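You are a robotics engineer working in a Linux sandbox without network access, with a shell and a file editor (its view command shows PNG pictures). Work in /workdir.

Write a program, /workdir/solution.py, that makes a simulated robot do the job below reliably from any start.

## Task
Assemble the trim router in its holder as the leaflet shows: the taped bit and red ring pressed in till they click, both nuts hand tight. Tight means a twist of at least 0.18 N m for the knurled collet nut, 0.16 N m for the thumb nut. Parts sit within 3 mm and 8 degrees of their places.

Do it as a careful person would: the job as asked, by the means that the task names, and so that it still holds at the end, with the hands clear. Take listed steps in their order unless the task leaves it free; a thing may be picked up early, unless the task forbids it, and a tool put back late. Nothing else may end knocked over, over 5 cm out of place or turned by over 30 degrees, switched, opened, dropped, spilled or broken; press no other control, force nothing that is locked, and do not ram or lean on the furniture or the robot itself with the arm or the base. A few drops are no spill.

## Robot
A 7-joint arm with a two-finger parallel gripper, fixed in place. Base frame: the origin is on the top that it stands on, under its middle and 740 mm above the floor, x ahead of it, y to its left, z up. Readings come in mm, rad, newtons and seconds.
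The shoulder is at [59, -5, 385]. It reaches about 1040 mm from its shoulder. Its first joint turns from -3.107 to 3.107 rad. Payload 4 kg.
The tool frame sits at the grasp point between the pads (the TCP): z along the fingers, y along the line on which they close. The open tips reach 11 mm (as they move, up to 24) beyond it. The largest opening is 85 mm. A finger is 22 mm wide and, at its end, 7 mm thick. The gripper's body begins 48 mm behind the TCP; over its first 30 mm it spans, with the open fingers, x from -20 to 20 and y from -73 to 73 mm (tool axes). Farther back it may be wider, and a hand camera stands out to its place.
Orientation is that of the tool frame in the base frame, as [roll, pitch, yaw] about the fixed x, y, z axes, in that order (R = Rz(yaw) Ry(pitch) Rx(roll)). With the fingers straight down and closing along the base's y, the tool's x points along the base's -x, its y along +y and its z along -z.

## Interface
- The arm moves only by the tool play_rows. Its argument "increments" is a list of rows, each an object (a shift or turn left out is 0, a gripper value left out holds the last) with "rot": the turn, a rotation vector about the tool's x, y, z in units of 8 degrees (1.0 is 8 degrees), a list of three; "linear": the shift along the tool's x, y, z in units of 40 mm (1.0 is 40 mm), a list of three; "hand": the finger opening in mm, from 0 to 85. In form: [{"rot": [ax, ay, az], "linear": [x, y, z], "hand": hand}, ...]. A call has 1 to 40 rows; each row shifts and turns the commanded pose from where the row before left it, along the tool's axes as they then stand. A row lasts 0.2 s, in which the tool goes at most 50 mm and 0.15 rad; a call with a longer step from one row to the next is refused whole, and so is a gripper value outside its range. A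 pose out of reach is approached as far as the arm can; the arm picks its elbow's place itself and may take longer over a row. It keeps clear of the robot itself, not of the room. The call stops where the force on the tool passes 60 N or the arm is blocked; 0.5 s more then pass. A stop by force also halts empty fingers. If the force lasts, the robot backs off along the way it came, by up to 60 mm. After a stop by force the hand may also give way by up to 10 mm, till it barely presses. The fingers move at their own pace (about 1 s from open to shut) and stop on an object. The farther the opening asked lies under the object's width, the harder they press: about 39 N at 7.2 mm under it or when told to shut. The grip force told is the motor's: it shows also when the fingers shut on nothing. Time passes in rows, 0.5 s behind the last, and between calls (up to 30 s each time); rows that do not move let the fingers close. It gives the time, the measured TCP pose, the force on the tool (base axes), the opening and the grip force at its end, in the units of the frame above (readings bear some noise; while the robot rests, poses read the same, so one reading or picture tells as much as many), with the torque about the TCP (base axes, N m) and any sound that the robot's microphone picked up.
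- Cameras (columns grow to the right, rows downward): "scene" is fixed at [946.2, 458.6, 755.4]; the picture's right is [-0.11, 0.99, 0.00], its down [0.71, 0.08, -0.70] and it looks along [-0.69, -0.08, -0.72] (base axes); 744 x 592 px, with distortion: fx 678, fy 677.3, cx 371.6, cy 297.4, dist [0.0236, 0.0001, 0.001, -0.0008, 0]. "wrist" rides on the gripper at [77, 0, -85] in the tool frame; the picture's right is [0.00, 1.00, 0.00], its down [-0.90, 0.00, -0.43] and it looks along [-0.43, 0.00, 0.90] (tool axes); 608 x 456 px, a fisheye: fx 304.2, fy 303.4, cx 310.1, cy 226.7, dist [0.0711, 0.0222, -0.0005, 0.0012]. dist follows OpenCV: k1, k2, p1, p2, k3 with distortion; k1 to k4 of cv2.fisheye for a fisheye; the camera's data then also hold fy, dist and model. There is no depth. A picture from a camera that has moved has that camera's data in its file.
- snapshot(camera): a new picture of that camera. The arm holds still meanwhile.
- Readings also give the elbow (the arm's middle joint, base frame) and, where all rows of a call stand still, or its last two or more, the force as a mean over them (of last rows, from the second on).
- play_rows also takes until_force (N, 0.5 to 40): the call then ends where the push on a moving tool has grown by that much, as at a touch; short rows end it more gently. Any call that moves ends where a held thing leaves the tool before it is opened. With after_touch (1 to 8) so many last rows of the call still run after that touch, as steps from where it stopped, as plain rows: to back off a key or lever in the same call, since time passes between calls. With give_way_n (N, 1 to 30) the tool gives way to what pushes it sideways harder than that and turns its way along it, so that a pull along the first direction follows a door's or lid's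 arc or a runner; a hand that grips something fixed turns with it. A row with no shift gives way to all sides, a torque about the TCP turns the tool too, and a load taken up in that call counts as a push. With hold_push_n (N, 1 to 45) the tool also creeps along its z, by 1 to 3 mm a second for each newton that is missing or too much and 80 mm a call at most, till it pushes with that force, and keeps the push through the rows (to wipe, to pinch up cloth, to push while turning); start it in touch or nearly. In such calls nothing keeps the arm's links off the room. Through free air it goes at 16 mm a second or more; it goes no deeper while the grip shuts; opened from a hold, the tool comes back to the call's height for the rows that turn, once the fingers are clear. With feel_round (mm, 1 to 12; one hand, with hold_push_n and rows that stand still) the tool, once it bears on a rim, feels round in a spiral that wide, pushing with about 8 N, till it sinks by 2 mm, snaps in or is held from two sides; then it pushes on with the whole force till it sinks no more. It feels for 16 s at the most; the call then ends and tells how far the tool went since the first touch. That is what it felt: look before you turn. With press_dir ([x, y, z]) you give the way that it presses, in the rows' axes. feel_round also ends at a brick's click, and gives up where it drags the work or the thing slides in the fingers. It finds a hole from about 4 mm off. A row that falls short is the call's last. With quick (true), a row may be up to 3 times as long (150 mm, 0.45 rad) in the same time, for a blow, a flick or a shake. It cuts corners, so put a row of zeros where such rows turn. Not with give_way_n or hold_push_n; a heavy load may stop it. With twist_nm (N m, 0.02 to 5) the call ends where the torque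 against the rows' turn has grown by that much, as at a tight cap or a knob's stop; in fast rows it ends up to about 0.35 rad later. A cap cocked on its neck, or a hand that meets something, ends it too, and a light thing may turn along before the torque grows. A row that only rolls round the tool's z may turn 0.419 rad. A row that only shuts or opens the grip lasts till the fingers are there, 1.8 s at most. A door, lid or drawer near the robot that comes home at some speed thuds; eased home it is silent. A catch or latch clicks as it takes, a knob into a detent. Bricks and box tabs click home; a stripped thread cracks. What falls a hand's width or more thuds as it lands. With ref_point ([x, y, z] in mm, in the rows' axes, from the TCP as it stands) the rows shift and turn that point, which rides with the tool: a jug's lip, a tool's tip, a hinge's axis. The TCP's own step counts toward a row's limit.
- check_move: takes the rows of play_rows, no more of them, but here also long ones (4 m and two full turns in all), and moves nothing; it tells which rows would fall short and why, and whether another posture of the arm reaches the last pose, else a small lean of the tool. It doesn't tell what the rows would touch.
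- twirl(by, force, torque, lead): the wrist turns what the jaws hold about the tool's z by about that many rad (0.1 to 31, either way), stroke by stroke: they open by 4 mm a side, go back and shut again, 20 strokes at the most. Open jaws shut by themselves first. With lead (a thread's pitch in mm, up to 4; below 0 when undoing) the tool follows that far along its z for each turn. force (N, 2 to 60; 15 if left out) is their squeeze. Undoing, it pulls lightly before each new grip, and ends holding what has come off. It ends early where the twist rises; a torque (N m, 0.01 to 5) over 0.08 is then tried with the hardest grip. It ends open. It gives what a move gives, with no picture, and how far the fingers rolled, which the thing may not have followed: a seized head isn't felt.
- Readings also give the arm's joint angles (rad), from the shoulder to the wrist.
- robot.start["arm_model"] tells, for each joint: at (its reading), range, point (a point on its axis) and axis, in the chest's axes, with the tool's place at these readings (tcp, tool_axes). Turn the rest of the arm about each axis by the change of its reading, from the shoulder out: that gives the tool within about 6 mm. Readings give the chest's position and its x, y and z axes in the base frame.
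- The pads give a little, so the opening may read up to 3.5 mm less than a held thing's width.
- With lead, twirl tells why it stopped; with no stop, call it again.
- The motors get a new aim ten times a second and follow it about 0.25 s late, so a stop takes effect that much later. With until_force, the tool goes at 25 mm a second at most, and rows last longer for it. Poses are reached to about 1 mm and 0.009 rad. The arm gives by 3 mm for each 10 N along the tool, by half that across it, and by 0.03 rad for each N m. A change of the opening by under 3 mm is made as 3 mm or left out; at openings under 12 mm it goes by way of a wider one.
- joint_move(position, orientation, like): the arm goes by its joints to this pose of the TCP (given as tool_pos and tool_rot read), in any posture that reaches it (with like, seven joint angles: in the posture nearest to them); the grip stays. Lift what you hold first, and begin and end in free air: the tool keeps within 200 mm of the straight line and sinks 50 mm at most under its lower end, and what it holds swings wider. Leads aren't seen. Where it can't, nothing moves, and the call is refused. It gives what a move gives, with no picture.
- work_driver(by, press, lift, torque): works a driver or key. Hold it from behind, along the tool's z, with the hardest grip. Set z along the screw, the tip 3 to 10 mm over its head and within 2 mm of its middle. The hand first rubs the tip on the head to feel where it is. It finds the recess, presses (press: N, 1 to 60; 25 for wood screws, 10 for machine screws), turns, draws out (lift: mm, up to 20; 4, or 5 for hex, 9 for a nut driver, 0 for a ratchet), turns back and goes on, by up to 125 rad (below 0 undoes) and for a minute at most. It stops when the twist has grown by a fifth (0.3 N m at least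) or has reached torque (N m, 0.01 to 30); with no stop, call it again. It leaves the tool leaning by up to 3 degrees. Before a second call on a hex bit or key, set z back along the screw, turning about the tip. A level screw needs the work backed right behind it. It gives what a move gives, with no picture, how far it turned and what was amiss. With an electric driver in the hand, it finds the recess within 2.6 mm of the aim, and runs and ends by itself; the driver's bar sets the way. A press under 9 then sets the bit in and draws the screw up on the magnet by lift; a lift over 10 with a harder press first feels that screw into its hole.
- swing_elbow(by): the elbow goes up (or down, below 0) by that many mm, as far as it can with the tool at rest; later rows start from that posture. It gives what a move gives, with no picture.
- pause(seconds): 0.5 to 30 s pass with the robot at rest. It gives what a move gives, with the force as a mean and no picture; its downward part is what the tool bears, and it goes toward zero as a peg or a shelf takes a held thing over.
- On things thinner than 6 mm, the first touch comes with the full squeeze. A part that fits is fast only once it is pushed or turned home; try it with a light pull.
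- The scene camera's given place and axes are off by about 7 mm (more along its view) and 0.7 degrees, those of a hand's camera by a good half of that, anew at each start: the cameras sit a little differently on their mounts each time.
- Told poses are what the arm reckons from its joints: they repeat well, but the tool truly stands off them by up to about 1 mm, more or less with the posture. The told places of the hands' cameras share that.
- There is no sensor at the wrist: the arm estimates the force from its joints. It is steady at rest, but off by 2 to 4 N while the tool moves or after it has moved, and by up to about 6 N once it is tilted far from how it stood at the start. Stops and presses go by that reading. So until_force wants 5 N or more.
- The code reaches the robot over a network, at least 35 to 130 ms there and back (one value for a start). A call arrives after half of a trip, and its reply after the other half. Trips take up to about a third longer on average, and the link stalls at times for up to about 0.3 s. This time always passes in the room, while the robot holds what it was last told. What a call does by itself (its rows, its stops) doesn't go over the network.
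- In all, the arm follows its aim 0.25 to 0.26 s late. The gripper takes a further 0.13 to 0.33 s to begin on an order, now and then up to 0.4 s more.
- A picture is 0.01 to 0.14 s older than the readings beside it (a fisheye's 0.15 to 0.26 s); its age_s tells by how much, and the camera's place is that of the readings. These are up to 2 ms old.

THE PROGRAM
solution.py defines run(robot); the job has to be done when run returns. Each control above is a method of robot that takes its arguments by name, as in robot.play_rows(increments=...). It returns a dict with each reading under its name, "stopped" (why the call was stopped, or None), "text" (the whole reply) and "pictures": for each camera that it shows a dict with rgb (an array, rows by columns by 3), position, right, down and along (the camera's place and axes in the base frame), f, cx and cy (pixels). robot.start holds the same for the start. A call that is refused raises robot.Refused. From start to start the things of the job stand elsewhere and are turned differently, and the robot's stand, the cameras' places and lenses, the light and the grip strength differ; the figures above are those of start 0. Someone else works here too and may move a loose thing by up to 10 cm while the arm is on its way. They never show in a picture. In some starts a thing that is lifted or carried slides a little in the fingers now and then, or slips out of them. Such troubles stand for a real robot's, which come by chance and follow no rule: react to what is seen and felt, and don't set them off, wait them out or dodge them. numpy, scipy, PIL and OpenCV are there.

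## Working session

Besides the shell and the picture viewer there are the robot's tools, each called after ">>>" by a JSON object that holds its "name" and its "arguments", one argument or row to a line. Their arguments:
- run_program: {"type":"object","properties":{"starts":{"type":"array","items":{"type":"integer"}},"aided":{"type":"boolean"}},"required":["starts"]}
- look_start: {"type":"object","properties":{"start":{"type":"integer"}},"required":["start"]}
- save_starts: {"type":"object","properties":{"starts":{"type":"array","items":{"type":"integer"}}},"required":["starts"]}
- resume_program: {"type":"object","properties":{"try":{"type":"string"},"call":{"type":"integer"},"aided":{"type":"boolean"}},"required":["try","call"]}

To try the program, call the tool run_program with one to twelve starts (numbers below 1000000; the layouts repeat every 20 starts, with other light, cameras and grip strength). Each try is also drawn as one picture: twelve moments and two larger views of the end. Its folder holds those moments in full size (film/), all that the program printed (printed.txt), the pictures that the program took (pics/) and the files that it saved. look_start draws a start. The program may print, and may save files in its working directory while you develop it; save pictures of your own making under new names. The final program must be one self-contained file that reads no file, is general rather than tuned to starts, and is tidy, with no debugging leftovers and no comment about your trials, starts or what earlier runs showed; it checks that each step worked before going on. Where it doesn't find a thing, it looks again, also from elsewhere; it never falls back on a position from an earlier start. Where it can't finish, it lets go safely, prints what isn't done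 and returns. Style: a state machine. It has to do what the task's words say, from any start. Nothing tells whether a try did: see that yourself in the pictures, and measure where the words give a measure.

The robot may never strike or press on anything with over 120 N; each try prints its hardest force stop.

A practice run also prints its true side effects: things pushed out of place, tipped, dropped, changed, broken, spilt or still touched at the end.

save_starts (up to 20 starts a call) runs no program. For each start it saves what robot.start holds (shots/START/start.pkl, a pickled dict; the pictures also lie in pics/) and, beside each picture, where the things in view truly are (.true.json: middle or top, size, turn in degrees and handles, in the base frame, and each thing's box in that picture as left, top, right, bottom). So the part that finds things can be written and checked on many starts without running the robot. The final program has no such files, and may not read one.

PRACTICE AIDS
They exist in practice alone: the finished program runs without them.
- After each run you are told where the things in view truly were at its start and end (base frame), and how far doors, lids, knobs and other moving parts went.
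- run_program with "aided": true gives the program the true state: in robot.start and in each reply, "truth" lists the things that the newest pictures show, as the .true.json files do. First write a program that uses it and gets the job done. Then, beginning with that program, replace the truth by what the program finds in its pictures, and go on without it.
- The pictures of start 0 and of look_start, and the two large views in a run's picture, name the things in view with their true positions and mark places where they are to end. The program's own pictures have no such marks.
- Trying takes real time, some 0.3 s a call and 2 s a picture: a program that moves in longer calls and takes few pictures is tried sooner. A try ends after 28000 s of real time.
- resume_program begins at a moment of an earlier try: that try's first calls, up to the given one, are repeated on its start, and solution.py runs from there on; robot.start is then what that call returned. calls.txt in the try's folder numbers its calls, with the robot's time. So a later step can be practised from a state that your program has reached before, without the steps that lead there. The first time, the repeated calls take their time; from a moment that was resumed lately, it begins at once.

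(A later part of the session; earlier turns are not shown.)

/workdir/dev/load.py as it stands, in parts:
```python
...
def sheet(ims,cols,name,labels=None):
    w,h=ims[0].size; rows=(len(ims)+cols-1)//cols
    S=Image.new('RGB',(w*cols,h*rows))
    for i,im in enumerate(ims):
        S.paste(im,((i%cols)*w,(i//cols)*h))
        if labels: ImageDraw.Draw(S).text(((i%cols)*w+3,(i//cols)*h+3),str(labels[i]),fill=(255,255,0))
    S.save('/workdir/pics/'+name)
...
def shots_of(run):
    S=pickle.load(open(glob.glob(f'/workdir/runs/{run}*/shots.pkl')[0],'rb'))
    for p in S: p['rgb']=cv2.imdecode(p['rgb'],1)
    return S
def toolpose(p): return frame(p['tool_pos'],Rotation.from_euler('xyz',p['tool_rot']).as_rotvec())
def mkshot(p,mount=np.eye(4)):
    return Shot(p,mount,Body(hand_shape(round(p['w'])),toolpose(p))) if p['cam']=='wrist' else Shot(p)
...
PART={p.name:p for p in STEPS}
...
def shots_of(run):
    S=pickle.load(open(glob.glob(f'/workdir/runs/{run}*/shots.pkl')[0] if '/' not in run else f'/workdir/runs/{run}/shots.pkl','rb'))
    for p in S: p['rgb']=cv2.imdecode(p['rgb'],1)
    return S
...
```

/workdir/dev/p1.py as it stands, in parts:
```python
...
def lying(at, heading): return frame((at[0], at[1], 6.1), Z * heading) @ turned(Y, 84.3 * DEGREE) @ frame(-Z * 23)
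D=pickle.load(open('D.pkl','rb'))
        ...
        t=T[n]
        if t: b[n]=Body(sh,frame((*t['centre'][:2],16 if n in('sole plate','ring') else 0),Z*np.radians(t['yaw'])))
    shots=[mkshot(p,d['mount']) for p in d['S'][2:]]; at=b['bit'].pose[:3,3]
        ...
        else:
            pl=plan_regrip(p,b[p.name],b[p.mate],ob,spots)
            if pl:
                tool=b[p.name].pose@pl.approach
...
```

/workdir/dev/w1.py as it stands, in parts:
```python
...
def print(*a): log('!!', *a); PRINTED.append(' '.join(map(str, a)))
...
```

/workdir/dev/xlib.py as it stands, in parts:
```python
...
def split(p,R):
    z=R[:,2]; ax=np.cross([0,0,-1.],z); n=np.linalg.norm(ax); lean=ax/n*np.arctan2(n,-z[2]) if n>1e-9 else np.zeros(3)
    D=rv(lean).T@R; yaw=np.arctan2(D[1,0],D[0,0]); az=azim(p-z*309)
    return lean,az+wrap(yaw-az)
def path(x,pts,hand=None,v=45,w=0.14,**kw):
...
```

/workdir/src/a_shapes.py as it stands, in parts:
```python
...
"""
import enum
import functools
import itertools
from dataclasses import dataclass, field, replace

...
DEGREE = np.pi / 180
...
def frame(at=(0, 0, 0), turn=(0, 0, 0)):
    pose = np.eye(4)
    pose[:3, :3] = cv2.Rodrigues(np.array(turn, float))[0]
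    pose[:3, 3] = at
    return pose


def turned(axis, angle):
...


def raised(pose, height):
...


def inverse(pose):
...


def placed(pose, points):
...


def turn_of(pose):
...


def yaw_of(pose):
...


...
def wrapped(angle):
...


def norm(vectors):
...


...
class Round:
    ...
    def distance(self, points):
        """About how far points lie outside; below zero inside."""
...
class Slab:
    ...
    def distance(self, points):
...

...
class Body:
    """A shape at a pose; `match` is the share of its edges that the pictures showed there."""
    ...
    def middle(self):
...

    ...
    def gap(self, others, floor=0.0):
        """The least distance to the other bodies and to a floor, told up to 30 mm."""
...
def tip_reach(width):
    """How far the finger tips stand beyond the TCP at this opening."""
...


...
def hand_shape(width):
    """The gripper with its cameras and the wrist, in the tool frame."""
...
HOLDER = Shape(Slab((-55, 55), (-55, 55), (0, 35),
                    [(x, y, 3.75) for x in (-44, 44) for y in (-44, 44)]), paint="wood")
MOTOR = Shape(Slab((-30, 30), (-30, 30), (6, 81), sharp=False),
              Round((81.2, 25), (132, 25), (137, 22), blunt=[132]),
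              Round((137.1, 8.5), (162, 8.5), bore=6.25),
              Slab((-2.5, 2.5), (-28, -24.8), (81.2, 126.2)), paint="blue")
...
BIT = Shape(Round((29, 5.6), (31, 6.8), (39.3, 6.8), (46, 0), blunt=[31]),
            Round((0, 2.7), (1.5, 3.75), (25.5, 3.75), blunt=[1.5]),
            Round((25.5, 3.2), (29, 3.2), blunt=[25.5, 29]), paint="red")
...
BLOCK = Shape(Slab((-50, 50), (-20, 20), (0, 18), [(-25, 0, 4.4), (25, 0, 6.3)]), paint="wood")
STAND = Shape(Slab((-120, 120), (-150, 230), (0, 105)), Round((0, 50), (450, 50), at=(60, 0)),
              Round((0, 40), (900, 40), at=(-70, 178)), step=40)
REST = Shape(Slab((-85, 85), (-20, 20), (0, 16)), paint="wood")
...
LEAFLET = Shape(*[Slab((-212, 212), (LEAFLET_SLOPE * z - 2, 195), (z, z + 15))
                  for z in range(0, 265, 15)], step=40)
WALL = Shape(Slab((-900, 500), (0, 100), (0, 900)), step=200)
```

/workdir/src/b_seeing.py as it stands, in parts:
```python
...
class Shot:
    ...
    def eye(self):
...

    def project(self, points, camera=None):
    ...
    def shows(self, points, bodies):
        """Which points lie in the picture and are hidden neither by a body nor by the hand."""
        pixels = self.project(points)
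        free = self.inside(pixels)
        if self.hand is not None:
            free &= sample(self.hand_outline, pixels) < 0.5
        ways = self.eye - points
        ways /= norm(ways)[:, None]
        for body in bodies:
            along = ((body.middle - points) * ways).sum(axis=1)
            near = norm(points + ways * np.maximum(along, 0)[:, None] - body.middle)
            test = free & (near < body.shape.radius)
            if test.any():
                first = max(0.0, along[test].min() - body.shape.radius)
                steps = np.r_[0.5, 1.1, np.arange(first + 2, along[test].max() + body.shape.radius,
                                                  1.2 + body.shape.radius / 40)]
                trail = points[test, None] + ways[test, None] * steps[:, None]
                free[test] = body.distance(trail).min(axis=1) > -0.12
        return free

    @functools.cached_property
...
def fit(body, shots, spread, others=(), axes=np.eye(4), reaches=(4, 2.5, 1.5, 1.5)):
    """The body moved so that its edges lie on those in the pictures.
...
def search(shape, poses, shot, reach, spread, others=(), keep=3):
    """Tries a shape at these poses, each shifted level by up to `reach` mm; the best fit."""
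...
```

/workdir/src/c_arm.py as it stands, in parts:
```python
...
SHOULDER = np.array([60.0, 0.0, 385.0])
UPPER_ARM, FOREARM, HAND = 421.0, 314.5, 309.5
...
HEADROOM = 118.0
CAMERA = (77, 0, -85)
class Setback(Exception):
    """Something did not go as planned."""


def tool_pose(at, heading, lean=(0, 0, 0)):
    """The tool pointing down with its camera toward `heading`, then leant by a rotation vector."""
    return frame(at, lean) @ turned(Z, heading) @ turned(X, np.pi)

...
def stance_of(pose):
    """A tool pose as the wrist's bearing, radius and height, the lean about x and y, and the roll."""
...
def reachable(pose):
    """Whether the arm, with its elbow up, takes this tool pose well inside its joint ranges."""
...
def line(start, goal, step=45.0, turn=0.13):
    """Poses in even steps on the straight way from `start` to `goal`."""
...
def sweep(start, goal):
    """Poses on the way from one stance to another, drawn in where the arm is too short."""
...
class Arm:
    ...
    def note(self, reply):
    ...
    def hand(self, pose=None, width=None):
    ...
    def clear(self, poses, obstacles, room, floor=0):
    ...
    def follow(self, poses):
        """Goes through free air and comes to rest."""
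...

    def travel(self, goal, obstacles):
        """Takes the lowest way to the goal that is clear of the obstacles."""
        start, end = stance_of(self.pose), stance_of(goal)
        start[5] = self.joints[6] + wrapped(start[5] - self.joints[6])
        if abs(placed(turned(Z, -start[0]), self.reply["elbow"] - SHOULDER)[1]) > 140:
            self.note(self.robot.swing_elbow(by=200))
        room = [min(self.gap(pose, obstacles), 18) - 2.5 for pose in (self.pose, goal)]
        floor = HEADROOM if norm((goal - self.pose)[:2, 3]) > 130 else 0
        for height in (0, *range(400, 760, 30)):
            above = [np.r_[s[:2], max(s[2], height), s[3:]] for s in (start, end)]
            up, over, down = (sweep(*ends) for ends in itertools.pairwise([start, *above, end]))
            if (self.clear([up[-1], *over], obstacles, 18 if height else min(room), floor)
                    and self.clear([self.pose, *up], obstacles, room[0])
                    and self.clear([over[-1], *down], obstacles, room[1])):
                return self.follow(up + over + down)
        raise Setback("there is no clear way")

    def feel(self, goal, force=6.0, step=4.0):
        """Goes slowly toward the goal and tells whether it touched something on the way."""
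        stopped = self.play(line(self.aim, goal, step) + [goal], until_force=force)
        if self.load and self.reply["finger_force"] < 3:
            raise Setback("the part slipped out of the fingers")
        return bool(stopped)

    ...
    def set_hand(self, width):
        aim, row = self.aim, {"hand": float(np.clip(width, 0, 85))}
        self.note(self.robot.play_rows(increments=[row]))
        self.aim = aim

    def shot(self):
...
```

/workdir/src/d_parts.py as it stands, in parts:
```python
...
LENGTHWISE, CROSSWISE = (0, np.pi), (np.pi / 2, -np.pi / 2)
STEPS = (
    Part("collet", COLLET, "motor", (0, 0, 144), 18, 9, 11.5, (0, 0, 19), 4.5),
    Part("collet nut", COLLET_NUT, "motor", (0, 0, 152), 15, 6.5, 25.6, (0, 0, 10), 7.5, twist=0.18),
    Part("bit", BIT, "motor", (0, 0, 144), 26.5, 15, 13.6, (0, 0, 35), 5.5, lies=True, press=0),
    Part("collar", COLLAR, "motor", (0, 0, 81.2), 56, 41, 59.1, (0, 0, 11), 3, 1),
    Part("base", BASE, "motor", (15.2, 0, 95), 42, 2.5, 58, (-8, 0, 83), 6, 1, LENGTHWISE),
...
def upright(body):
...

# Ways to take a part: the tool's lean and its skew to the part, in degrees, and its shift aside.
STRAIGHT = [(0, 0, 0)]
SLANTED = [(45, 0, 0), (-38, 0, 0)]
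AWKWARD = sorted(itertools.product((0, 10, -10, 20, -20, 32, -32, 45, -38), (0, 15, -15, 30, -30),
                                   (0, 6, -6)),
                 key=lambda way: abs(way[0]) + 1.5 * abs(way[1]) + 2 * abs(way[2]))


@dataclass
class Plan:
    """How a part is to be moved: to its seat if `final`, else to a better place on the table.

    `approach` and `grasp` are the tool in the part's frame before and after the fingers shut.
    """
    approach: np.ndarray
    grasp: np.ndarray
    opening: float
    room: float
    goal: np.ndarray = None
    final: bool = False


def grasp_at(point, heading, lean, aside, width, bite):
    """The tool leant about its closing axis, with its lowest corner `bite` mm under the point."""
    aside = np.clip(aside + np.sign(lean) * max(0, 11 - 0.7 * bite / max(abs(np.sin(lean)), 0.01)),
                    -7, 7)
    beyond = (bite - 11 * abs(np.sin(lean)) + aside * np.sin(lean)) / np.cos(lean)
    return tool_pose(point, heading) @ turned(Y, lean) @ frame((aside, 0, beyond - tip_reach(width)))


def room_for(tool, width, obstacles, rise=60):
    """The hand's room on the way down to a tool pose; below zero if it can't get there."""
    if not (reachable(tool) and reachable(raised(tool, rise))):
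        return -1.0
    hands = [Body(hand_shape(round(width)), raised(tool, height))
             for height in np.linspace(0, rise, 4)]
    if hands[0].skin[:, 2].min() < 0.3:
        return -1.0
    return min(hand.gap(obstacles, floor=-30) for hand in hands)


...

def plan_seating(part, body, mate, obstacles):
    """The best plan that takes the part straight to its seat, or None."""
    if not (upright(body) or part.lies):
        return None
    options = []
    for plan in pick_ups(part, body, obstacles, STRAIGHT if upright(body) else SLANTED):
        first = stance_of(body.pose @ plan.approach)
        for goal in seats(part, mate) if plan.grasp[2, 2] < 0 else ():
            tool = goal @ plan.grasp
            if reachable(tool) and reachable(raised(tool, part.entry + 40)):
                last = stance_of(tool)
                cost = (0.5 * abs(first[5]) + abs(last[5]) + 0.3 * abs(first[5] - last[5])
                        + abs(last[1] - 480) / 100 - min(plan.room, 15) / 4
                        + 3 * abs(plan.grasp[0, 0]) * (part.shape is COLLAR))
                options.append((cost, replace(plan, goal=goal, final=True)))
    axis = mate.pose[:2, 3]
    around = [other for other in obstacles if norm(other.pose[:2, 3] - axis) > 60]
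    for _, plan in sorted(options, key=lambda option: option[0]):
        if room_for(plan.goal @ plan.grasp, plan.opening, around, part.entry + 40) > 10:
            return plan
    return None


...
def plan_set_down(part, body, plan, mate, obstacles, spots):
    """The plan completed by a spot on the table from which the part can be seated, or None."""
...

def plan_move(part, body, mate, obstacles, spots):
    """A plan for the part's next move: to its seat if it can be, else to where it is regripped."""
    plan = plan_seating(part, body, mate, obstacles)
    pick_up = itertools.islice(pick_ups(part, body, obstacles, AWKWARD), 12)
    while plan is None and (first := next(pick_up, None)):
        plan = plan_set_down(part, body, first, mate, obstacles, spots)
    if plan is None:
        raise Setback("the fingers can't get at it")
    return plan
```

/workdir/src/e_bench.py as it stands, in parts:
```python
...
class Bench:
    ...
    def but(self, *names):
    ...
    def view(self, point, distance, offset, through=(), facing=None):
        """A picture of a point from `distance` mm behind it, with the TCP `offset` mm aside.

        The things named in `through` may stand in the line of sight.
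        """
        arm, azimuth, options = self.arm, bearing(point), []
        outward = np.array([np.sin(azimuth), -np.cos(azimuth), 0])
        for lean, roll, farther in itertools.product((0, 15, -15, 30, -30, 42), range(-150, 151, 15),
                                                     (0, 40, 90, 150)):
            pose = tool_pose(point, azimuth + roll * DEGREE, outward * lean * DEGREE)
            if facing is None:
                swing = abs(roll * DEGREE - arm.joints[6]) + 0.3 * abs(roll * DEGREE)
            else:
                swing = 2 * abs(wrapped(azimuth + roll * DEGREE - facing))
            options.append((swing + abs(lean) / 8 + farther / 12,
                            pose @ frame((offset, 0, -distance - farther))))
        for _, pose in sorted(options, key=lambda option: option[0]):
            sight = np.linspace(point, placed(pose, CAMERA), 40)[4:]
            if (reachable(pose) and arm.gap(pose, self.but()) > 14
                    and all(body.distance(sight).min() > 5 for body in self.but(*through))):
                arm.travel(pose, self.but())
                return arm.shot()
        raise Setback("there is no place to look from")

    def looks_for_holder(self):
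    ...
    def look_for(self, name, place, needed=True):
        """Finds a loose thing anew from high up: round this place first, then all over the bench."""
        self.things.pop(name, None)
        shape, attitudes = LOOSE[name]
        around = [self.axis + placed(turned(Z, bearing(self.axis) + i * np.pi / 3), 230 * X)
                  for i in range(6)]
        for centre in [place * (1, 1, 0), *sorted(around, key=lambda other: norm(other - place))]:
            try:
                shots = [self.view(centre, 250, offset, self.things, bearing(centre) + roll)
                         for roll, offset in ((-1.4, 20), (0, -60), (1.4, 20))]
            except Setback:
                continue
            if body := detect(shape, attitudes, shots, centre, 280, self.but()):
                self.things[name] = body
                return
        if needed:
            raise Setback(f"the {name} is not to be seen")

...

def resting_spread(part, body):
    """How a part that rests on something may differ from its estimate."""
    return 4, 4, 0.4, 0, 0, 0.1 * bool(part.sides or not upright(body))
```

View /workdir/start0/pics/000_scene.png

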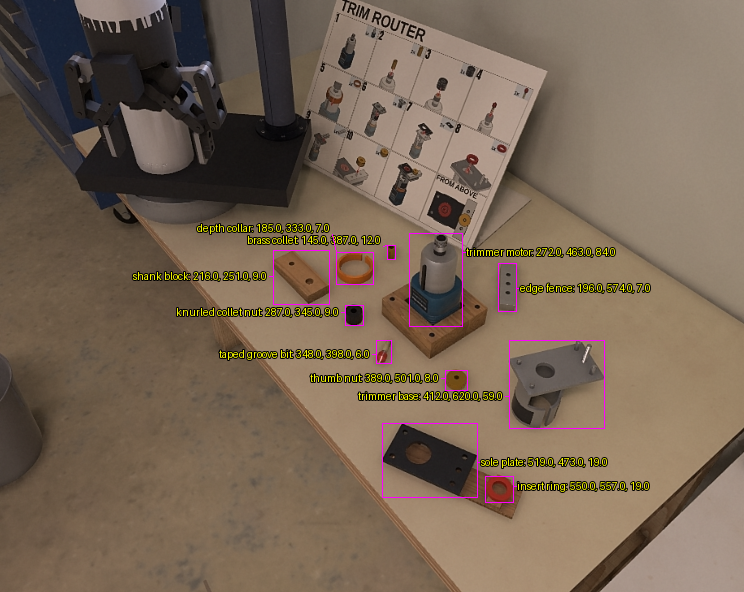

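```bash
cd /workdir; python - <<'P'
import re
def sub(f,a,b):
    s=open(f).read(); assert s.count(a)==1,(f,a,s.count(a)); open(f,'w').write(s.replace(a,b))
f='src/b_seeing.py'
sub(f,"""        ways = self.eye - points
        ways /= norm(ways)[:, None]
        for body in bodies:
            along = ((body.middle - points) * ways).sum(axis=1)
            near = norm(points + ways * np.maximum(along, 0)[:, None] - body.middle)
            test = free & (near < body.shape.radius)
            if test.any():
                first = max(0.0, along[test].min() - body.shape.radius)
                steps = np.r_[0.5, 1.1, np.arange(first + 2, along[test].max() + body.shape.radius,
                                                  1.2 + body.shape.radius / 40)]
                trail = points[test, None] + ways[test, None] * steps[:, None]
                free[test] = body.distance(trail).min(axis=1) > -0.12
        return free
""","""        lengths = norm(self.eye - points)
        ways = (self.eye - points) / lengths[:, None]
        for body in bodies:
            radius = body.shape.radius
            along = np.clip(((body.middle - points) * ways).sum(axis=1), 0, lengths)
            test = free & (norm(points + ways * along[:, None] - body.middle) < radius)
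            if test.any():
                first = max(0.0, along[test].min() - radius) + 2
                last = min(along[test].max() + radius, lengths[test].min())
                steps = np.r_[0.5, 1.1, np.arange(first, last, 1.2 + radius / 40)]
                trail = points[test, None] + ways[test, None] * steps[:, None]
                free[test] = body.distance(trail).min(axis=1) > -0.12
        return free
""")
f='src/c_arm.py'
s=open(f).read()
i=s.index("    def travel(self"); j=s.index("    def feel(self")
s=s[:i]+'''    def way_to(self, goal, obstacles):
        """The lowest way to the goal that keeps well clear of the obstacles, or None."""
        start, end = stance_of(self.pose), stance_of(goal)
        start[5] = self.joints[6] + wrapped(start[5] - self.joints[6])
        rooms = np.array([self.gap(pose, obstacles) - 2.5 for pose in (self.pose, goal)])
        floor = HEADROOM if norm((goal - self.pose)[:2, 3]) > 130 else 0
        for margin, height in itertools.product((16, 8, 3), (0, *range(400, 760, 30))):
            room = np.minimum(rooms, margin)
            above = [np.r_[s[:2], max(s[2], height), s[3:]] for s in (start, end)]
            up, over, down = (sweep(*ends) for ends in itertools.pairwise([start, *above, end]))
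            if (self.clear([up[-1], *over], obstacles, margin if height else min(room), floor)
                    and self.clear([self.pose, *up], obstacles, room[0])
                    and self.clear([over[-1], *down], obstacles, room[1])):
                return up + over + down
        return None

    def travel(self, goal, obstacles):
        side = np.cross(Z, placed(self.pose, -HAND * Z) - SHOULDER)
        if abs((self.reply["elbow"] - SHOULDER) @ side) > 140 * norm(side):
            self.note(self.robot.swing_elbow(by=200))
        way = self.way_to(goal, obstacles)
        if way is None:
            raise NoWay("there is no clear way")
        self.follow(way)

'''+s[j:]
s=s.replace('''    """Something did not go as planned."""
''','''    """Something did not go as planned."""


class NoWay(Setback):
    """The hand did not set out, as it would not get there."""
''')
s=s.replace('''        aim, row = self.aim, {"hand": float(np.clip(width, 0, 85))}
        self.note(self.robot.play_rows(increments=[row]))
        self.aim = aim
''','''        if abs(width - self.width) > 1:
            aim = self.aim
            self.note(self.robot.play_rows(increments=[{"hand": float(np.clip(width, 0, 85))}]))
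            self.aim = aim
''')
open(f,'w').write(s)
f='src/e_bench.py'
sub(f,"""        for _, pose in sorted(options, key=lambda option: option[0]):
            sight = np.linspace(point, placed(pose, CAMERA), 40)[4:]
            if (reachable(pose) and arm.gap(pose, self.but()) > 14
                    and all(body.distance(sight).min() > 5 for body in self.but(*through))):
                arm.travel(pose, self.but())
                return arm.shot()
        raise Setback("there is no place to look from")
""","""        poses = (pose for _, pose in sorted(options, key=lambda option: option[0])
                 if reachable(pose) and arm.hand(pose, 85).gap(self.but()) > 14
                 and in_sight(point, placed(pose, CAMERA), self.but(*through)))
        for pose in itertools.islice(poses, 0, 30, 5):
            with contextlib.suppress(NoWay):
                arm.travel(pose, self.but())
                arm.set_hand(85)
                return arm.shot()
        raise NoWay("there is no place to look from")
""")
sub(f,"""            except Setback:
                continue""","""            except NoWay:
                continue""")
sub(f,"""def resting_spread(""","""def in_sight(point, eye, bodies):
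    sight = np.linspace(point, eye, 40)[4:]
    return all(body.distance(sight).min() > 5 for body in bodies)


def resting_spread(""")
sub('src/a_shapes.py',"import enum\n","import contextlib\nimport enum\n")
sub('src/a_shapes.py',"dataclass, field, replace","dataclass, replace")
P
cat > dev/g1.py <<'P'
exec(open('/workdir/dev/load.py').read())
NAMES = {'collet': 'brass collet', 'collet nut': 'knurled collet nut', 'bit': 'taped groove bit', 'collar': 'depth collar', 'base': 'trimmer base', 'sole plate': 'sole plate', 'ring': 'insert ring', 'fence': 'edge fence', 'thumb nut': 'thumb nut'}
for d in sorted(glob.glob('/workdir/runs/01[89]*')):
    run=os.path.basename(d)
    for i,p in enumerate(shots_of(run+'/.')):
        if 'load' not in p: continue
        part=PART[p['part']]; sh=mkshot(p,p['mount']); tool=toolpose(p); exp=Body(part.shape,tool@p['load'])
        t=[t for t in p['truth'] or [] if t['name']==NAMES[part.name]]
        fits=[fit(Body(part.shape,raised(exp.pose,-dz)),[sh],(0.5,0.3,1.5,0,0.05,0),axes=tool) for dz in (0,2.5,5)]
        b=max(fits,key=lambda b:b.match)
        print(run[4:],i,part.name,((b.middle-exp.middle)@tool[:3,:3]).round(1),f"p{np.degrees(turn_of(b.pose@inverse(exp.pose))@tool[:3,1]):.1f}",[round(float(x.match),2) for x in fits],*([((t[0]['centre']-exp.middle)@tool[:3,:3]).round(1),t[0]['tilt']] if t else []))
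P
python dev/g1.py | head -90
```

```text
start0 14 collet [-0.1 -0.2  0.1] p-2.0 [0.82, 0.8, 0.31] [ 0.8 -0.4  0.3] 0
start0 15 collet [-0.2 -0.1  1.2] p-0.6 [0.77, 0.77, 0.44] [0.6 0.1 0.3] 0
start0 16 collet [0.2 0.  1. ] p-0.8 [0.88, 0.88, 0.5] [0.2 0.3 0.1] 0
start0 21 collet nut [-0.1  0.2  0.4] p-0.0 [0.83, 0.8, 0.14] [0.3 0.7 0.5] 0
start0 22 collet nut [0.3 0.1 0.3] p0.3 [0.67, 0.66, 0.17] [ 0.2 -0.2 -0.2] 0
start0 23 collet nut [0.1 0.1 0.6] p0.1 [0.68, 0.65, 0.25] [-0.1 -0.2  0.4] 0
start0 30 bit [ 0.1 -0.2 -0.1] p0.2 [0.64, 0.51, 0.24] [ 0.  -0.1 -1. ] 84
start0 31 bit [ 0.1 -0.2 -0.2] p0.3 [0.78, 0.44, 0.38] [-0.3 -0.3 -0.6] 1
start0 32 bit [ 0.1 -0.2 -0.1] p0.4 [0.75, 0.45, 0.4] [-0.1 -0.1 -0.8] 1
start0 39 collar [ 0.1 -0.4  0. ] p-0.1 [0.76, 0.76, 0.75] [-0.3 -0.3  0.1] 0
start0 40 collar [-0.1  0.1 -0.1] p-0.0 [0.82, 0.82, 0.31] [-0.  -0.1 -0.3] 0
start0 41 collar [-0.1 -0.1  0.1] p0.2 [0.62, 0.62, 0.31] [1.  0.  0.3] 0
start0 46 base [0.1 0.2 0.3] p-0.2 [0.6, 0.6, 0.24] [ 0.8  0.4 -0.8] 0
start0 47 base [ 0.2  0.1 -0.2] p-0.3 [0.53, 0.53, 0.25] [ 0.4  0.1 -0.1] 0
start0 48 base [0.3 0.  0.4] p-0.2 [0.58, 0.58, 0.29] [-0.3 -0.  -0.5] 0
start0 53 sole plate [-0.  -0.1  0.7] p-0.1 [0.8, 0.8, 0.31] [ 0.1 -0.1 -0.4] 0
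start12 18 collet [0.  0.6 0.9] p-0.5 [0.64, 0.62, 0.57] [0.1 1.4 1. ] 2
start12 19 collet [-0.8  0.1  2.1] p-0.3 [0.76, 0.77, 0.72] [-0.2 -0.4  1.1] 2
start12 22 collet [-0.2 -0.4  0.1] p-1.5 [0.61, 0.61, 0.28] [-0.8 -0.6 -0.1] 1
start12 23 collet [-0.4 -0.2  0.4] p-0.5 [0.62, 0.63, 0.27] [-0.4 -0.5  0.5] 1
start12 24 collet [-0.2 -0.   0. ] p-0.9 [0.77, 0.77, 0.28] [-0.5 -0.2 -0.1] 1
start12 29 collet nut [-0.2 -0.5 -1. ] p0.3 [0.71, 0.7, 0.24] [ 0.4 -0.5 -1.1] 0
start12 35 collet nut [-0.  -0.  -1.6] p-0.1 [0.81, 0.81, 0.14] [ 0.1  0.5 -1.5] 0
start12 36 collet nut [-0.   0.1 -1.6] p0.2 [0.64, 0.09, 0.12] [-0.4 -0.8 -1.8] 0
start12 37 collet nut [-0.   0.1 -1.5] p0.1 [0.62, 0.11, 0.11] [-0.4  0.2 -1.8] 0
start12 44 bit [ 0.1  0.2 -0.3] p0.1 [0.66, 0.66, 0.36] [ 0.3  0.1 -0.6] 84
start12 45 bit [0.2 0.  0. ] p-0.9 [0.63, 0.62, 0.42] [-0.3 -0.5  0.6] 81
start12 48 bit [ 0.3 -0.4  0.5] p-0.3 [0.58, 0.5, 0.37] [ 0.7 -0.5 -0.9] 84
start12 49 bit [ 0.2 -0.5  0.3] p-0.4 [0.71, 0.69, 0.5] [ 0.6 -0.3 -1. ] 1
start12 50 bit [ 1.4 -0.4 -0.3] p1.5 [0.7, 0.71, 0.53] [ 0.6 -0.7 -1.2] 1
start12 57 collar [ 0.3  0.  -0.2] p0.0 [0.78, 0.78, 0.45] [-0.1 -0.6  0.1] 0
start12 58 collar [-0.2 -0.  -0.5] p0.0 [0.69, 0.68, 0.21] [-0.3  0.1 -0.5] 0
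start12 59 collar [ 0.3  0.  -0.3] p0.4 [0.66, 0.66, 0.4] [-0.2 -0.4 -0.3] 0
start12 64 base [-0.4 -0.   0.1] p-0.3 [0.66, 0.66, 0.25] [-0.8  0.5 -0.7] 0
start12 65 base [-0.5  0.2 -0.1] p-0.0 [0.63, 0.62, 0.27] [-0.4  0.2 -0.6] 0
start12 66 base [-0.3  0.  -0.1] p-0.0 [0.61, 0.6, 0.27] [-0.4  0.6 -0.8] 0
start12 71 sole plate [-0.6  0.  -0.3] p-0.2 [0.82, 0.33, 0.34] [-0.1 -0.5 -0.7] 0
start12 72 sole plate [-0.1  0.2  0.3] p-0.2 [0.82, 0.82, 0.33] [-0.7  0.1 -0.4] 0
start12 73 sole plate [ 0.  -0.2 -0.1] p-0.3 [0.8, 0.8, 0.31] [-0.5 -0.1 -0.8] 0
start12 78 ring [-0.3 -0.1  0.3] p0.4 [0.87, 0.87, 0.33] [-1.2 -0.4  0.6] 0
start12 79 ring [-0.2 -0.2  0.7] p-0.1 [0.86, 0.85, 0.31] [-1.  -0.3  0.3] 0
start12 82 ring [-0.2  0.2  0.5] p-0.1 [0.88, 0.87, 0.35] [-0.8 -0.4  0.7] 0
start12 83 ring [-0.1  0.2 -0.1] p0.4 [0.8, 0.8, 0.38] [-0.3  0.4  0. ] 1
start12 84 ring [-0.1 -0.2  0. ] p-0.1 [0.8, 0.8, 0.32] [-0.5  0.  -0.2] 1
start12 91 fence [-0.3  0.2 -0.3] p-0.5 [0.88, 0.88, 0.71] [-0.  -0.3 -0.3] 0
start12 92 fence [-0.4  0.1 -0.2] p0.2 [0.9, 0.9, 0.57] [ 0.3  0.3 -1.1] 0
start12 93 fence [-0.1 -0.1 -0.1] p0.2 [0.93, 0.93, 0.6] [-0.4 -0.4 -0.7] 0
start14 14 collet [-0.5  0.3  0.7] p-1.8 [0.54, 0.6, 0.15] [0.2 0.3 0.4] 0
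start14 15 collet [-0.3  0.3 -0.3] p-0.5 [0.59, 0.38, 0.13] [-0.2 -0.6 -0.1] 0
start14 16 collet [-0.4  0.2  0.8] p-0.4 [0.61, 0.62, 0.16] [-0.   0.1  0.1] 0
start14 27 collet nut [-0.7  0.5  0.9] p0.3 [0.54, 0.56, 0.58] [-0.6 -0.1 -0.2] 0
start14 28 collet nut [-0.4  0.4  0.9] p-0.5 [0.49, 0.51, 0.08] [-0.2  0.5  0.6] 0
start14 29 collet nut [-0.5  0.2  0.8] p-0.4 [0.45, 0.46, 0.07] [-0.1 -0.6  0.2] 0
start14 36 bit [ 0.1 -0.  -0.5] p-2.2 [0.82, 0.81, 0.27] [ 0.3 -0.8  0.6] 84
start14 37 bit [ 0.1  0.3 -0.4] p-0.4 [0.78, 0.75, 0.25] [ 0.2 -0.1 -0. ] 84
start14 40 bit [ 0.   0.1 -0.5] p0.7 [0.73, 0.02, 0.1] [ 0.3 -0.4 -0.9] 84
start14 41 bit [-0.1  0.  -0.4] p0.8 [0.72, 0.01, 0.17] [-0.2 -0.7 -0.5] 84
start14 42 bit [ 0.1  0.1 -0.1] p0.2 [0.6, 0.44, 0.35] [ 0.6 -0.9 -0.7] 0
start14 49 collar [-0.5  0.3  0.1] p-0.5 [0.62, 0.62, 0.63] [-0.4 -0.4  0.2] 0
start14 50 collar [-0.2  0.1 -0.4] p-0.4 [0.63, 0.62, 0.43] [-0.6 -0.5 -0.7] 0
start14 51 collar [ 0.2  0.3 -0.1] p0.6 [0.63, 0.63, 0.42] [-0.3 -0.3 -0.4] 0
start14 56 base [-0.4  0.3  0.2] p-0.1 [0.5, 0.5, 0.18] [-0.7 -0.8 -0.8] 0
start14 57 base [-0.1  0.3  0.4] p-0.0 [0.54, 0.54, 0.19] [-0.5  0.2  0. ] 0
start14 58 base [-0.4  0.5  0.2] p-0.1 [0.52, 0.52, 0.21] [-0.  -0.  -0.4] 0
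start14 67 sole plate [-0.7 -0.   0.2] p-0.3 [0.64, 0.27, 0.31] [ 0.2 -0.7 -0. ] 0
start14 68 sole plate [-0.6  0.6  0.2] p-0.3 [0.69, 0.31, 0.3] [-0.4 -0.2 -0.4] 0
start14 69 sole plate [-0.4  0.2  0.4] p-0.3 [0.71, 0.7, 0.31] [-0.1 -0.  -0.1] 0
start14 74 ring [-0.8  0.3  1. ] p-0.5 [0.67, 0.68, 0.17] [-0.  -0.1 -0. ] 0
start14 75 ring [-0.9 -0.   1.3] p-1.2 [0.73, 0.73, 0.29] [ 0.2 -0.2  0.7] 0
start14 78 ring [-0.3  0.2  1.2] p-0.4 [0.73, 0.73, 0.31] [ 0.5 -0.2  0. ] 0
start14 79 ring [0.2 0.1 0.2] p0.4 [0.69, 0.69, 0.34] [ 0.  -0.7  0.7] 1
start14 80 ring [ 0.2  0.1 -0.2] p0.2 [0.67, 0.66, 0.33] [ 0.5 -0.7  0.3] 1
start14 87 fence [-0.4  0.4 -0.1] p-3.0 [0.71, 0.69, 0.62] [ 0.7 -0.1 -0. ] 0
start14 88 fence [-0.4  0.3 -0.4] p-2.4 [0.82, 0.8, 0.75] [ 0.2 -0.4  0.5] 0
start14 91 fence [-0.2  0.5  0.3] p-0.3 [0.71, 0.71, 0.32] [ 0.5  0.3 -0.2] 0
start14 92 fence [-0.2  0.7  0. ] p0.0 [0.78, 0.79, 0.58] [ 0.4  1.2 -0.1] 1
start14 93 fence [-0.1  0.2  0.2] p0.0 [0.8, 0.81, 0.6] [ 0.4 -0.1 -0.6] 0
start14 98 thumb nut [0.2 0.2 0.1] p0.4 [0.47, 0.47, 0.03] [ 0.1 -0.7 -0.4] 0
start3 14 collet [-0.5  0.   0.3] p-1.7 [0.77, 0.78, 0.24] [-0.3 -0.2 -0.3] 0
start3 15 collet [0.1 0.1 0.2] p-0.5 [0.61, 0.56, 0.35] [ 0.2 -0.3 -0.1] 0
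start3 16 collet [-0.1  0.  -0.3] p-0.6 [0.79, 0.46, 0.21] [-0.2  0.  -0.9] 0
start6 14 collet [-0.3  0.  -0. ] p-1.5 [0.81, 0.36, 0.26] [ 0.3 -0.1  0.6] 0
start6 15 collet [-0.3  0.3 -0.1] p-2.2 [0.7, 0.34, 0.16] [-0.1 -0.6  0.6] 0
start6 18 collet [-0.3  0.3  0.9] p-1.2 [0.96, 0.98, 0.54] [ 0.2 -0.3  2.8] 0
start6 19 collet [0.2 0.1 3.7] p-1.1 [0.47, 0.77, 0.76] [ 0.4 -0.4  3.2] 0
start6 20 collet [-0.   0.1  4.2] p-0.8 [0.51, 0.92, 0.92] [ 0.9 -0.3  3.2] 0
start6 25 collet nut [-0.4 -0.  -0.1] p0.1 [0.68, 0.68, 0.02] [-0.5 -0.5  0.1] 0
start6 26 collet nut [-0.3  0.2  0. ] p0.2 [0.66, 0.66, 0.08] [ 0.2 -0.1  0.3] 0
start6 27 collet nut [-0.1  0.1 -0.3] p0.1 [0.65, 0.65, 0.11] [ 0.6 -0.3  0. ] 0
start9 14 collet [-0.2 -0.  -0.7] p-2.2 [0.52, 0.22, 0.22] [ 0.1 -0.2 -0.1] 0
```

```bash
cd /workdir; python - <<'P'
f='src/d_parts.py'
s=open(f).read()
i=s.index("# Ways to take a part")
s=s[:i]+'''# Ways to take a part: the tool's lean and its skew to the part, in degrees, and its shift aside.
STRAIGHT = [(0, 0, 0)]
SLANTED = [(45, 0, 0), (-38, 0, 0)]
AWKWARD = sorted(itertools.product((0, 8, -8, 14, -14, 20, -20, 26, -26, 34, -34, 45, -38),
                                   (0, 15, -15, 30, -30), (0, 6, -6)),
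                 key=lambda way: abs(way[0]) + 1.5 * abs(way[1]) + 2 * abs(way[2]))
LEAST_HOLD = 3.6


@dataclass
class Plan:
    """How a part is to be moved: to its seat if `final`, else to a better place on the table.

    `approach` and `grasp` are the tool in the part's frame before and after the fingers shut.
    A plan without a grasp is to shove the part along the table.
    """
    approach: np.ndarray
    grasp: np.ndarray
    opening: float
    room: float
    goal: np.ndarray = None
    final: bool = False


def grasp_at(point, heading, lean, aside, width):
    """The tool leant about its closing axis, with the end of its pads at this point."""
    return tool_pose(point, heading) @ turned(Y, lean) @ frame((aside, 0, -tip_reach(width)))


def bite_into(part, body, lean, aside):
    """Where the end of the leant pads should be, and how far off their middle; or None."""
    point, levels = placed(body.pose, part.pinch), body.skin[:, 2]
    wanted = part.bite if upright(body) and not lean else 9
    for off in np.sign(lean) * np.array([5, 8]) + aside:
        lowest = levels.min() + 0.9 + 11 * abs(np.sin(lean)) - off * np.sin(lean)
        depth = min(wanted, point[2] - lowest)
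        hold = depth + levels.max() - point[2] if upright(body) else depth + 2.2
        if hold > LEAST_HOLD and abs(off) <= 8:
            return point - depth * Z, off
    return None


def room_for(tool, width, obstacles, rise=60):
    """The hand's room on the way down to a tool pose; below zero if it can't get there."""
    if not (reachable(tool) and reachable(raised(tool, rise))):
        return -1.0
    hands = [Body(hand_shape(round(width)), raised(tool, height))
             for height in np.linspace(0, rise, 4)]
    if hands[0].skin[:, 2].min() < 0.3:
        return -1.0
    return min(hand.gap(obstacles, floor=-30) for hand in hands)


def pick_ups(part, body, obstacles, ways):
    """Plans, still without a goal, that get the fingers round the part as it stands or lies."""
    if upright(body):
        headings = yaw_of(body.pose) + np.array(part.grips)
    else:
        headings = np.arctan2(body.pose[1, 2], body.pose[0, 2]) + np.array(LENGTHWISE)
    for lean, skew, aside in ways:
        bite = bite_into(part, body, lean * DEGREE, aside)
        span = part.width / np.cos(skew * DEGREE) + 30 * np.tan(abs(skew) * DEGREE)
        if bite is None or span > 78 or (skew and len(headings) > 2):
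            continue
        plans = []
        for heading in headings:
            grasp, tool = (grasp_at(bite[0], heading + turn * DEGREE, lean * DEGREE, bite[1],
                                    part.width) for turn in (0, skew))
            for opening in (min(span + 14, 85), span + 7):
                room = room_for(tool, opening, obstacles)
                if room > 1.5:
                    plans.append(Plan(inverse(body.pose) @ tool, inverse(body.pose) @ grasp,
                                      opening, room))
                    break
        yield from sorted(plans, key=lambda plan: -min(plan.room, 12))


'''+s[s.index("def plan_seating"):s.index("def plan_move")]+'''def plan_shove(part, body, obstacles, spots):
    """A plan to shove the part with shut fingers to where they can get round it, or None."""
    skin, tight = body.skin, min(body.gap(obstacles, -30) - 1, 3)
    low = skin[skin[:, 2] < skin[:, 2].min() + 15] - body.middle
    for length, heading in itertools.product((25, 45, 75), np.arange(24) * np.pi / 12):
        way = placed(turned(Z, heading), X)
        trail = [Body(part.shape, frame(way * far) @ body.pose) for far in np.linspace(0, length, 6)]
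        if (min(body.gap(obstacles, -30) for body in trail) < tight
                or norm((spots - trail[-1].middle)[:, :2]).min() > 40
                or not any(plan.room > 6 for plan in pick_ups(part, trail[-1], obstacles, STRAIGHT))):
            continue
        tips = np.r_[(body.middle + way * ((low @ way).min() - 12))[:2], skin[:, 2].min() + 2]
        for side in CROSSWISE:
            tool = grasp_at(tips, heading + side, 0, 0, 0)
            if min(room_for(frame(way * far) @ tool, 0, obstacles) for far in (0, length)) > 1.5:
                return Plan(inverse(body.pose) @ tool, None, 0, 0, trail[-1].pose)
    return None


def plan_move(part, body, mate, obstacles, spots):
    """A plan for the part's next move: to its seat if it can be, else to a better place."""
    plan = plan_seating(part, body, mate, obstacles)
    pick_up = itertools.islice(pick_ups(part, body, obstacles, AWKWARD), 12)
    while plan is None and (first := next(pick_up, None)):
        plan = plan_set_down(part, body, first, mate, obstacles, spots)
    plan = plan or plan_shove(part, body, obstacles, spots)
    if plan is None:
        raise Setback("the fingers can't get at it")
    return plan
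'''
open(f,'w').write(s)
s=open('dev/p1.py').read()
s=s.replace("b[n]=Body(sh,frame((*t['centre'][:2],16 if n in('sole plate','ring') else 0),Z*np.radians(t['yaw'])))","b[n]=Body(sh,frame((*t['centre'][:2],16 if n in('sole plate','ring') else 0),Z*np.radians(t['yaw']))@frame(Y*-99.7*(n=='leaflet')))")
s=s.replace("            pl=plan_regrip(p,b[p.name],b[p.mate],ob,spots)\n            if pl:","            try: pl=plan_move(p,b[p.name],b[p.mate],ob,spots)\n            except Setback: pl=None\n            if pl and pl.grasp is None: out.append(f'[{p.name} SHOVE d{norm(pl.goal[:2,3]-b[p.name].pose[:2,3]):.0f}]')\n            elif pl:")
open('dev/p1.py','w').write(s)
P
cd dev; python p1.py
```

```text
0 15 21 24 23 30 30 [ring l8 s0 r30 d236] 15 [thumb nut l8 s0 r5 d126] 7s
1 4 16 [bit NONE] [collar l8 s0 r15 d361] [base l8 s0 r30 d223] 30 30 20 [thumb nut l8 s0 r30 d146] 8s
2 [collet l14 s0 r4 d23] 30 7 14 [base l8 s0 r30 d102] 20 30 24 13 11s
3 18 19 [bit l20 s15 r2 d168] 21 30 [sole plate l8 s0 r30 d226] [ring l20 s0 r30 d308] [fence l20 s0 r30 d360] 18 7s
4 19 21 5 19 30 28 30 [fence l8 s0 r30 d92] 30 2s
5 7 12 [bit l0 s0 r9 d141] 30 [base l0 s0 r30 d275] 30 [ring l8 s0 r30 d220] 30 21 3s
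6 [collet l0 s0 r3 d84] 22 [bit l0 s0 r30 d127] 30 30 30 [ring l14 s0 r30 d268] [fence l45 s0 r19 d328] 15 6s
7 30 30 23 14 30 30 [ring l14 s0 r30 d345] 30 [thumb nut l14 s0 r29 d269] 3s
8 16 15 [bit l0 s0 r14 d31] 30 29 30 30 30 30 3s
9 [collet NONE] 17 [bit l0 s0 r11 d146] 15 30 30 30 [fence l26 s15 r30 d302] 30 14s
10 [collet l8 s0 r2 d184] 26 16 19 30 2 20 30 21 6s
11 19 20 2 11 30 30 [ring l20 s0 r30 d304] [fence l34 s15 r30 d410] 30 3s
12 [collet l45 s0 r2 d197] [collet nut l8 s0 r11 d230] [bit l0 s0 r12 d97] 15 15 30 [ring l8 s0 r30 d244] 21 21 18s
13 13 30 [bit l0 s0 r19 d50] 24 [base l0 s0 r30 d307] [sole plate l8 s0 r30 d217] [ring l20 s0 r30 d312] [fence l14 s0 r30 d306] 3 3s
14 28 20 [bit l0 s0 r19 d16] 20 30 19 [ring l8 s0 r30 d244] [fence l34 s0 r30 d384] [thumb nut l8 s0 r7 d65] 8s
16 17 [collet nut l14 s0 r22 d330] [bit l8 s0 r19 d251] 29 30 30 30 30 30 3s
18 18 12 [bit l0 s0 r2 d166] 23 30 30 [ring l14 s0 r30 d295] [fence l26 s0 r30 d184] 21 4s
```

```bash
cd /workdir/dev; cat > p2.py <<'P'
exec(open('p1.py').read().split("for s,d in sorted")[0])
def world(s):
    d=D[s]; T=d['T']; b={'stand':Body(STAND,np.eye(4)),'motor':Body(MOTOR,d['motor']),'holder':Body(HOLDER,d['holder']),'wall':Body(WALL,d['holder']@frame(Y*360))}
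    for n,sh in [('block', BLOCK), ('rest', REST), ('leaflet', LEAFLET)] + [(p.name, p.shape) for p in STEPS]:
        t=T[n]
        if t: b[n]=Body(sh,frame((*t['centre'][:2],16 if n in('sole plate','ring') else 0),Z*np.radians(t['yaw']))@frame(Y*-99.7*(n=='leaflet')))
    shots=[mkshot(p,d['mount']) for p in d['S'][2:]]; at=b['bit'].pose[:3,3]
    sh=min(shots,key=lambda x:norm(x.project(at)-x.centre))
    b['bit']=search(BIT,[lying(at,a) for a in np.arange(24)*np.pi/12],sh,4,(3,3,0,0,0,.3))
    pts=np.vstack([x.skin[:,:2] for n,x in b.items() if n not in('stand','wall','leaflet')]).astype(np.float32); hull=cv2.convexHull(pts)
    spots=[np.array([x,y,0.]) for x in range(-900,900,25) for y in range(-900,900,25) if cv2.pointPolygonTest(hull,(x,y),True)>20]
    return b,spots
def top(b,centre,half=200,size=440,extra=()):
    im=Image.new('RGB',(size,size),'white'); dr=ImageDraw.Draw(im); f=lambda p:(size/2+(p[0]-centre[0])*size/2/half,size/2-(p[1]-centre[1])*size/2/half)
    for n,x in list(b.items())+[('',e) for e in extra]:
        for so in x.shape.solids[:1 if n=='leaflet' else 99]:
            pts=placed(x.pose,so.skin(5)); h=cv2.convexHull(pts[:,:2].astype(np.float32))[:,0]
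            dr.polygon([f(p) for p in h],outline='black' if n else 'red')
        dr.text(f(x.middle),n,fill='blue')
    dr.line([f(SHOULDER),f(centre)],fill='green'); return im
if __name__=='__main__':
    ims=[]
    for s,n in ((1,'bit'),(9,'collet'),(12,'collet')):
        b,spots=world(s); ims.append(top(b,b[n].middle)); print(s,b[n].middle,norm(b[n].middle[:2]-SHOULDER[:2]),{k:round(float(b[n].gap([x],-30))) for k,x in b.items() if k!=n and b[n].gap([x],-30)<30})
    sheet(ims,3,'top.png')
P
python p2.py
```

```text
1 [ 357.58 -271.8     6.1 ] 403.02415660681424 {'holder': 11}
9 [199.   189.    11.65] 234.61031520374377 {'block': 3}
12 [634.   203.    11.65] 608.839059193807 {'holder': 7}
```

View /workdir/pics/top.png

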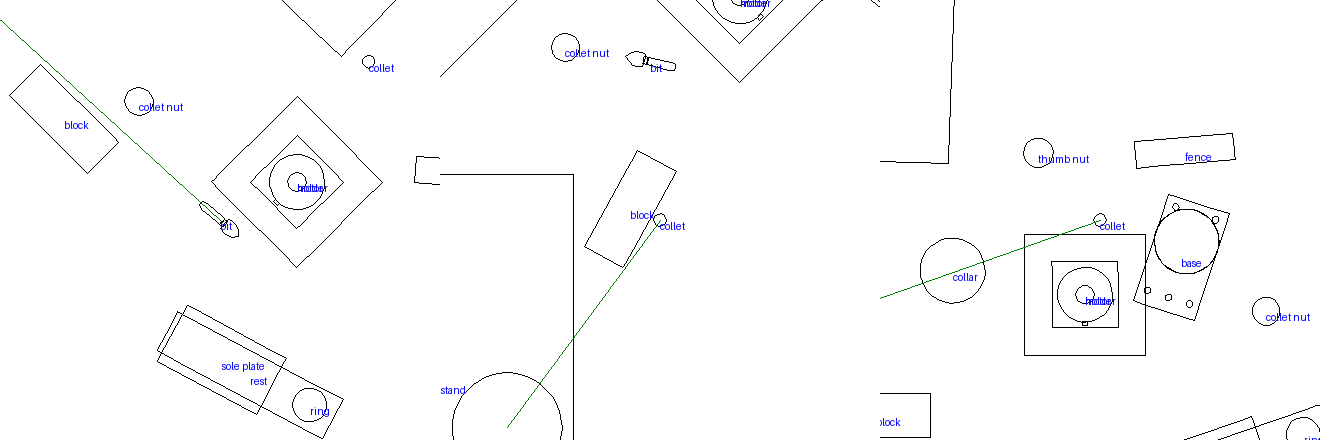

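```bash
cd /workdir; python - <<'P'
f='src/d_parts.py'
s=open(f).read()
def sub(a,b):
    global s
    assert s.count(a)==1,(a,s.count(a)); s=s.replace(a,b)
i=s.index("# Ways to take a part"); j=s.index("LEAST_HOLD")
s=s[:i]+'''# Ways to take a part: the tool's lean and its skew to the part, in degrees, and its shift aside.
STRAIGHT = [(0, 0, 0)]
SLANTED = [(45, 0, 5), (-38, 0, -5)]
AWKWARD = list(itertools.product((0, 8, -8, 14, -14, 20, -20, 26, -26, 34, -34, 45, -38),
                                 (0, 15, -15, 30, -30), (0, 4, -4, 7.5, -7.5)))
'''+s[j:]
i=s.index("def bite_into"); j=s.index("def room_for")
s=s[:i]+'''def bites(part, body, ways):
    """The ways that get hold of the part, the best first, each with the place for the pads' end."""
    point, levels, found = placed(body.pose, part.pinch), body.skin[:, 2], []
    for lean, skew, aside in ways:
        rise = np.sin(lean * DEGREE)
        depth = min(part.bite if upright(body) and not lean else 8,
                    point[2] - levels.min() - 0.9 - 11 * abs(rise) + aside * rise)
        hold = depth + (levels.max() - point[2] if upright(body) else 2.2)
        if hold > LEAST_HOLD:
            cost = abs(lean) + 1.5 * abs(skew) + 1.2 * abs(aside) - 5 * min(hold, 6)
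            found.append((cost, lean * DEGREE, skew * DEGREE, aside, point - depth * Z))
    return [way[1:] for way in sorted(found, key=lambda way: way[0])]


'''+s[j:]
i=s.index("    for lean, skew, aside in ways:\n        bite = bite_into"); j=s.index("            for opening in (min(span")
s=s[:i]+'''    for lean, skew, aside, point in bites(part, body, ways):
        span = part.width / np.cos(skew) + 30 * np.tan(abs(skew))
        if span > 78 or (skew and len(headings) > 2):
            continue
        plans = []
        for heading in headings:
            grasp, tool = (grasp_at(point, heading + turn, lean, aside, part.width)
                           for turn in (0, skew))
'''+s[j:]
i=s.index("def plan_shove"); j=s.index("def plan_move")
s=s[:i]+'''def shovers(body, heading):
    """Tool poses with the shut fingers just behind the body, the upright ones first."""
    way = placed(turned(Z, heading), X)
    skin = body.skin
    low = skin[skin[:, 2] < skin[:, 2].min() + 15]
    for lean, turn in itertools.product((0, 15, -15, 30, -30), (3, -3, 0, 6, 2, -2, 4, -4)):
        tool = grasp_at((0, 0, 0), heading + turn * np.pi / 6, lean * DEGREE, 0, 0)
        tips = Body(hand_shape(0), tool).skin
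        tips = tips[tips[:, 2] < 15]
        back = (low @ way).min() - (tips @ way).max() - 3 - body.middle @ way
        at = np.r_[(body.middle + way * back)[:2], low[:, 2].min() + 1.5 - tips[:, 2].min()]
        yield frame(at) @ tool


def plan_shove(part, body, obstacles, spots):
    """A plan to shove the part along the table to where the fingers get round it, or None."""
    tight = min(body.gap(obstacles, -30) - 1, 3)
    for length, heading in itertools.product((25, 45, 75), np.arange(24) * np.pi / 12):
        shifts = [frame(placed(turned(Z, heading), far * X)) for far in np.linspace(0, length, 5)]
        trail = [Body(part.shape, shift @ body.pose) for shift in shifts]
        if (min(body.gap(obstacles, -30) for body in trail) < tight
                or norm((spots - trail[-1].middle)[:, :2]).min() > 40
                or all(plan.room < 6 for plan in pick_ups(part, trail[-1], obstacles, STRAIGHT))):
            continue
        for tool in shovers(body, heading):
            if (room_for(tool, 0, [body]) > 1
                    and all(room_for(shift @ tool, 0, obstacles) > 2 for shift in shifts)):
                return Plan(inverse(body.pose) @ tool, None, 0, 0, trail[-1].pose)
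    return None


'''+s[j:]
open(f,'w').write(s)
P
cd dev; python p1.py
```

```text
0 15 21 24 23 30 30 [ring l8 s0 r30 d236] 15 [thumb nut l0 s0 r3 d126] 6s
1 4 16 [bit SHOVE d75] [collar l8 s0 r19 d131] [base l8 s0 r30 d223] 30 30 20 [thumb nut l0 s0 r30 d184] 14s
2 [collet l8 s0 r2 d23] 30 [bit l0 s0 r10 d92] 14 [base l8 s0 r30 d102] 20 30 24 13 10s
3 18 19 [bit l14 s15 r2 d176] 21 30 [sole plate l8 s0 r30 d226] [ring l20 s0 r30 d308] [fence l20 s0 r30 d360] 18 9s
4 19 21 5 19 30 28 30 [fence l8 s0 r30 d92] 30 2s
5 7 12 [bit l0 s0 r9 d141] 30 [base l0 s0 r30 d275] 30 [ring l0 s0 r30 d220] 30 21 3s
6 [collet l0 s0 r3 d84] 22 [bit l0 s0 r30 d105] 30 30 30 [ring l14 s0 r30 d268] [fence l45 s0 r20 d328] 15 6s
7 30 30 23 14 30 30 [ring l14 s0 r30 d345] 30 [thumb nut l14 s0 r29 d269] 3s
8 16 15 [bit l0 s0 r14 d46] 30 29 30 30 30 30 3s
9 [collet l8 s0 r2 d287] 17 [bit l0 s0 r11 d146] 15 30 30 30 [fence l26 s15 r30 d302] 30 6s
10 [collet l0 s0 r5 d184] 26 16 19 30 2 20 30 21 10s
11 19 20 [bit l0 s0 r2 d154] 11 30 30 [ring l20 s0 r30 d304] [fence l34 s15 r30 d410] 30 3s
12 [collet l8 s0 r2 d197] [collet nut l8 s0 r11 d230] [bit l0 s0 r12 d65] 15 15 30 [ring l8 s0 r30 d244] 21 21 15s
13 13 30 [bit l0 s0 r19 d50] 24 [base l0 s0 r30 d307] [sole plate l0 s0 r30 d217] [ring l20 s0 r30 d312] [fence l14 s0 r30 d306] 3 3s
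14 28 20 [bit l0 s0 r19 d16] 20 30 19 [ring l8 s0 r30 d244] [fence l26 s0 r30 d384] [thumb nut l0 s0 r4 d65] 8s
16 17 [collet nut l14 s0 r20 d330] [bit l8 s0 r15 d273] 29 30 30 30 30 30 3s
18 18 12 [bit l0 s0 r2 d166] 23 30 30 [ring l14 s0 r30 d295] [fence l26 s0 r30 d184] 21 4s
```

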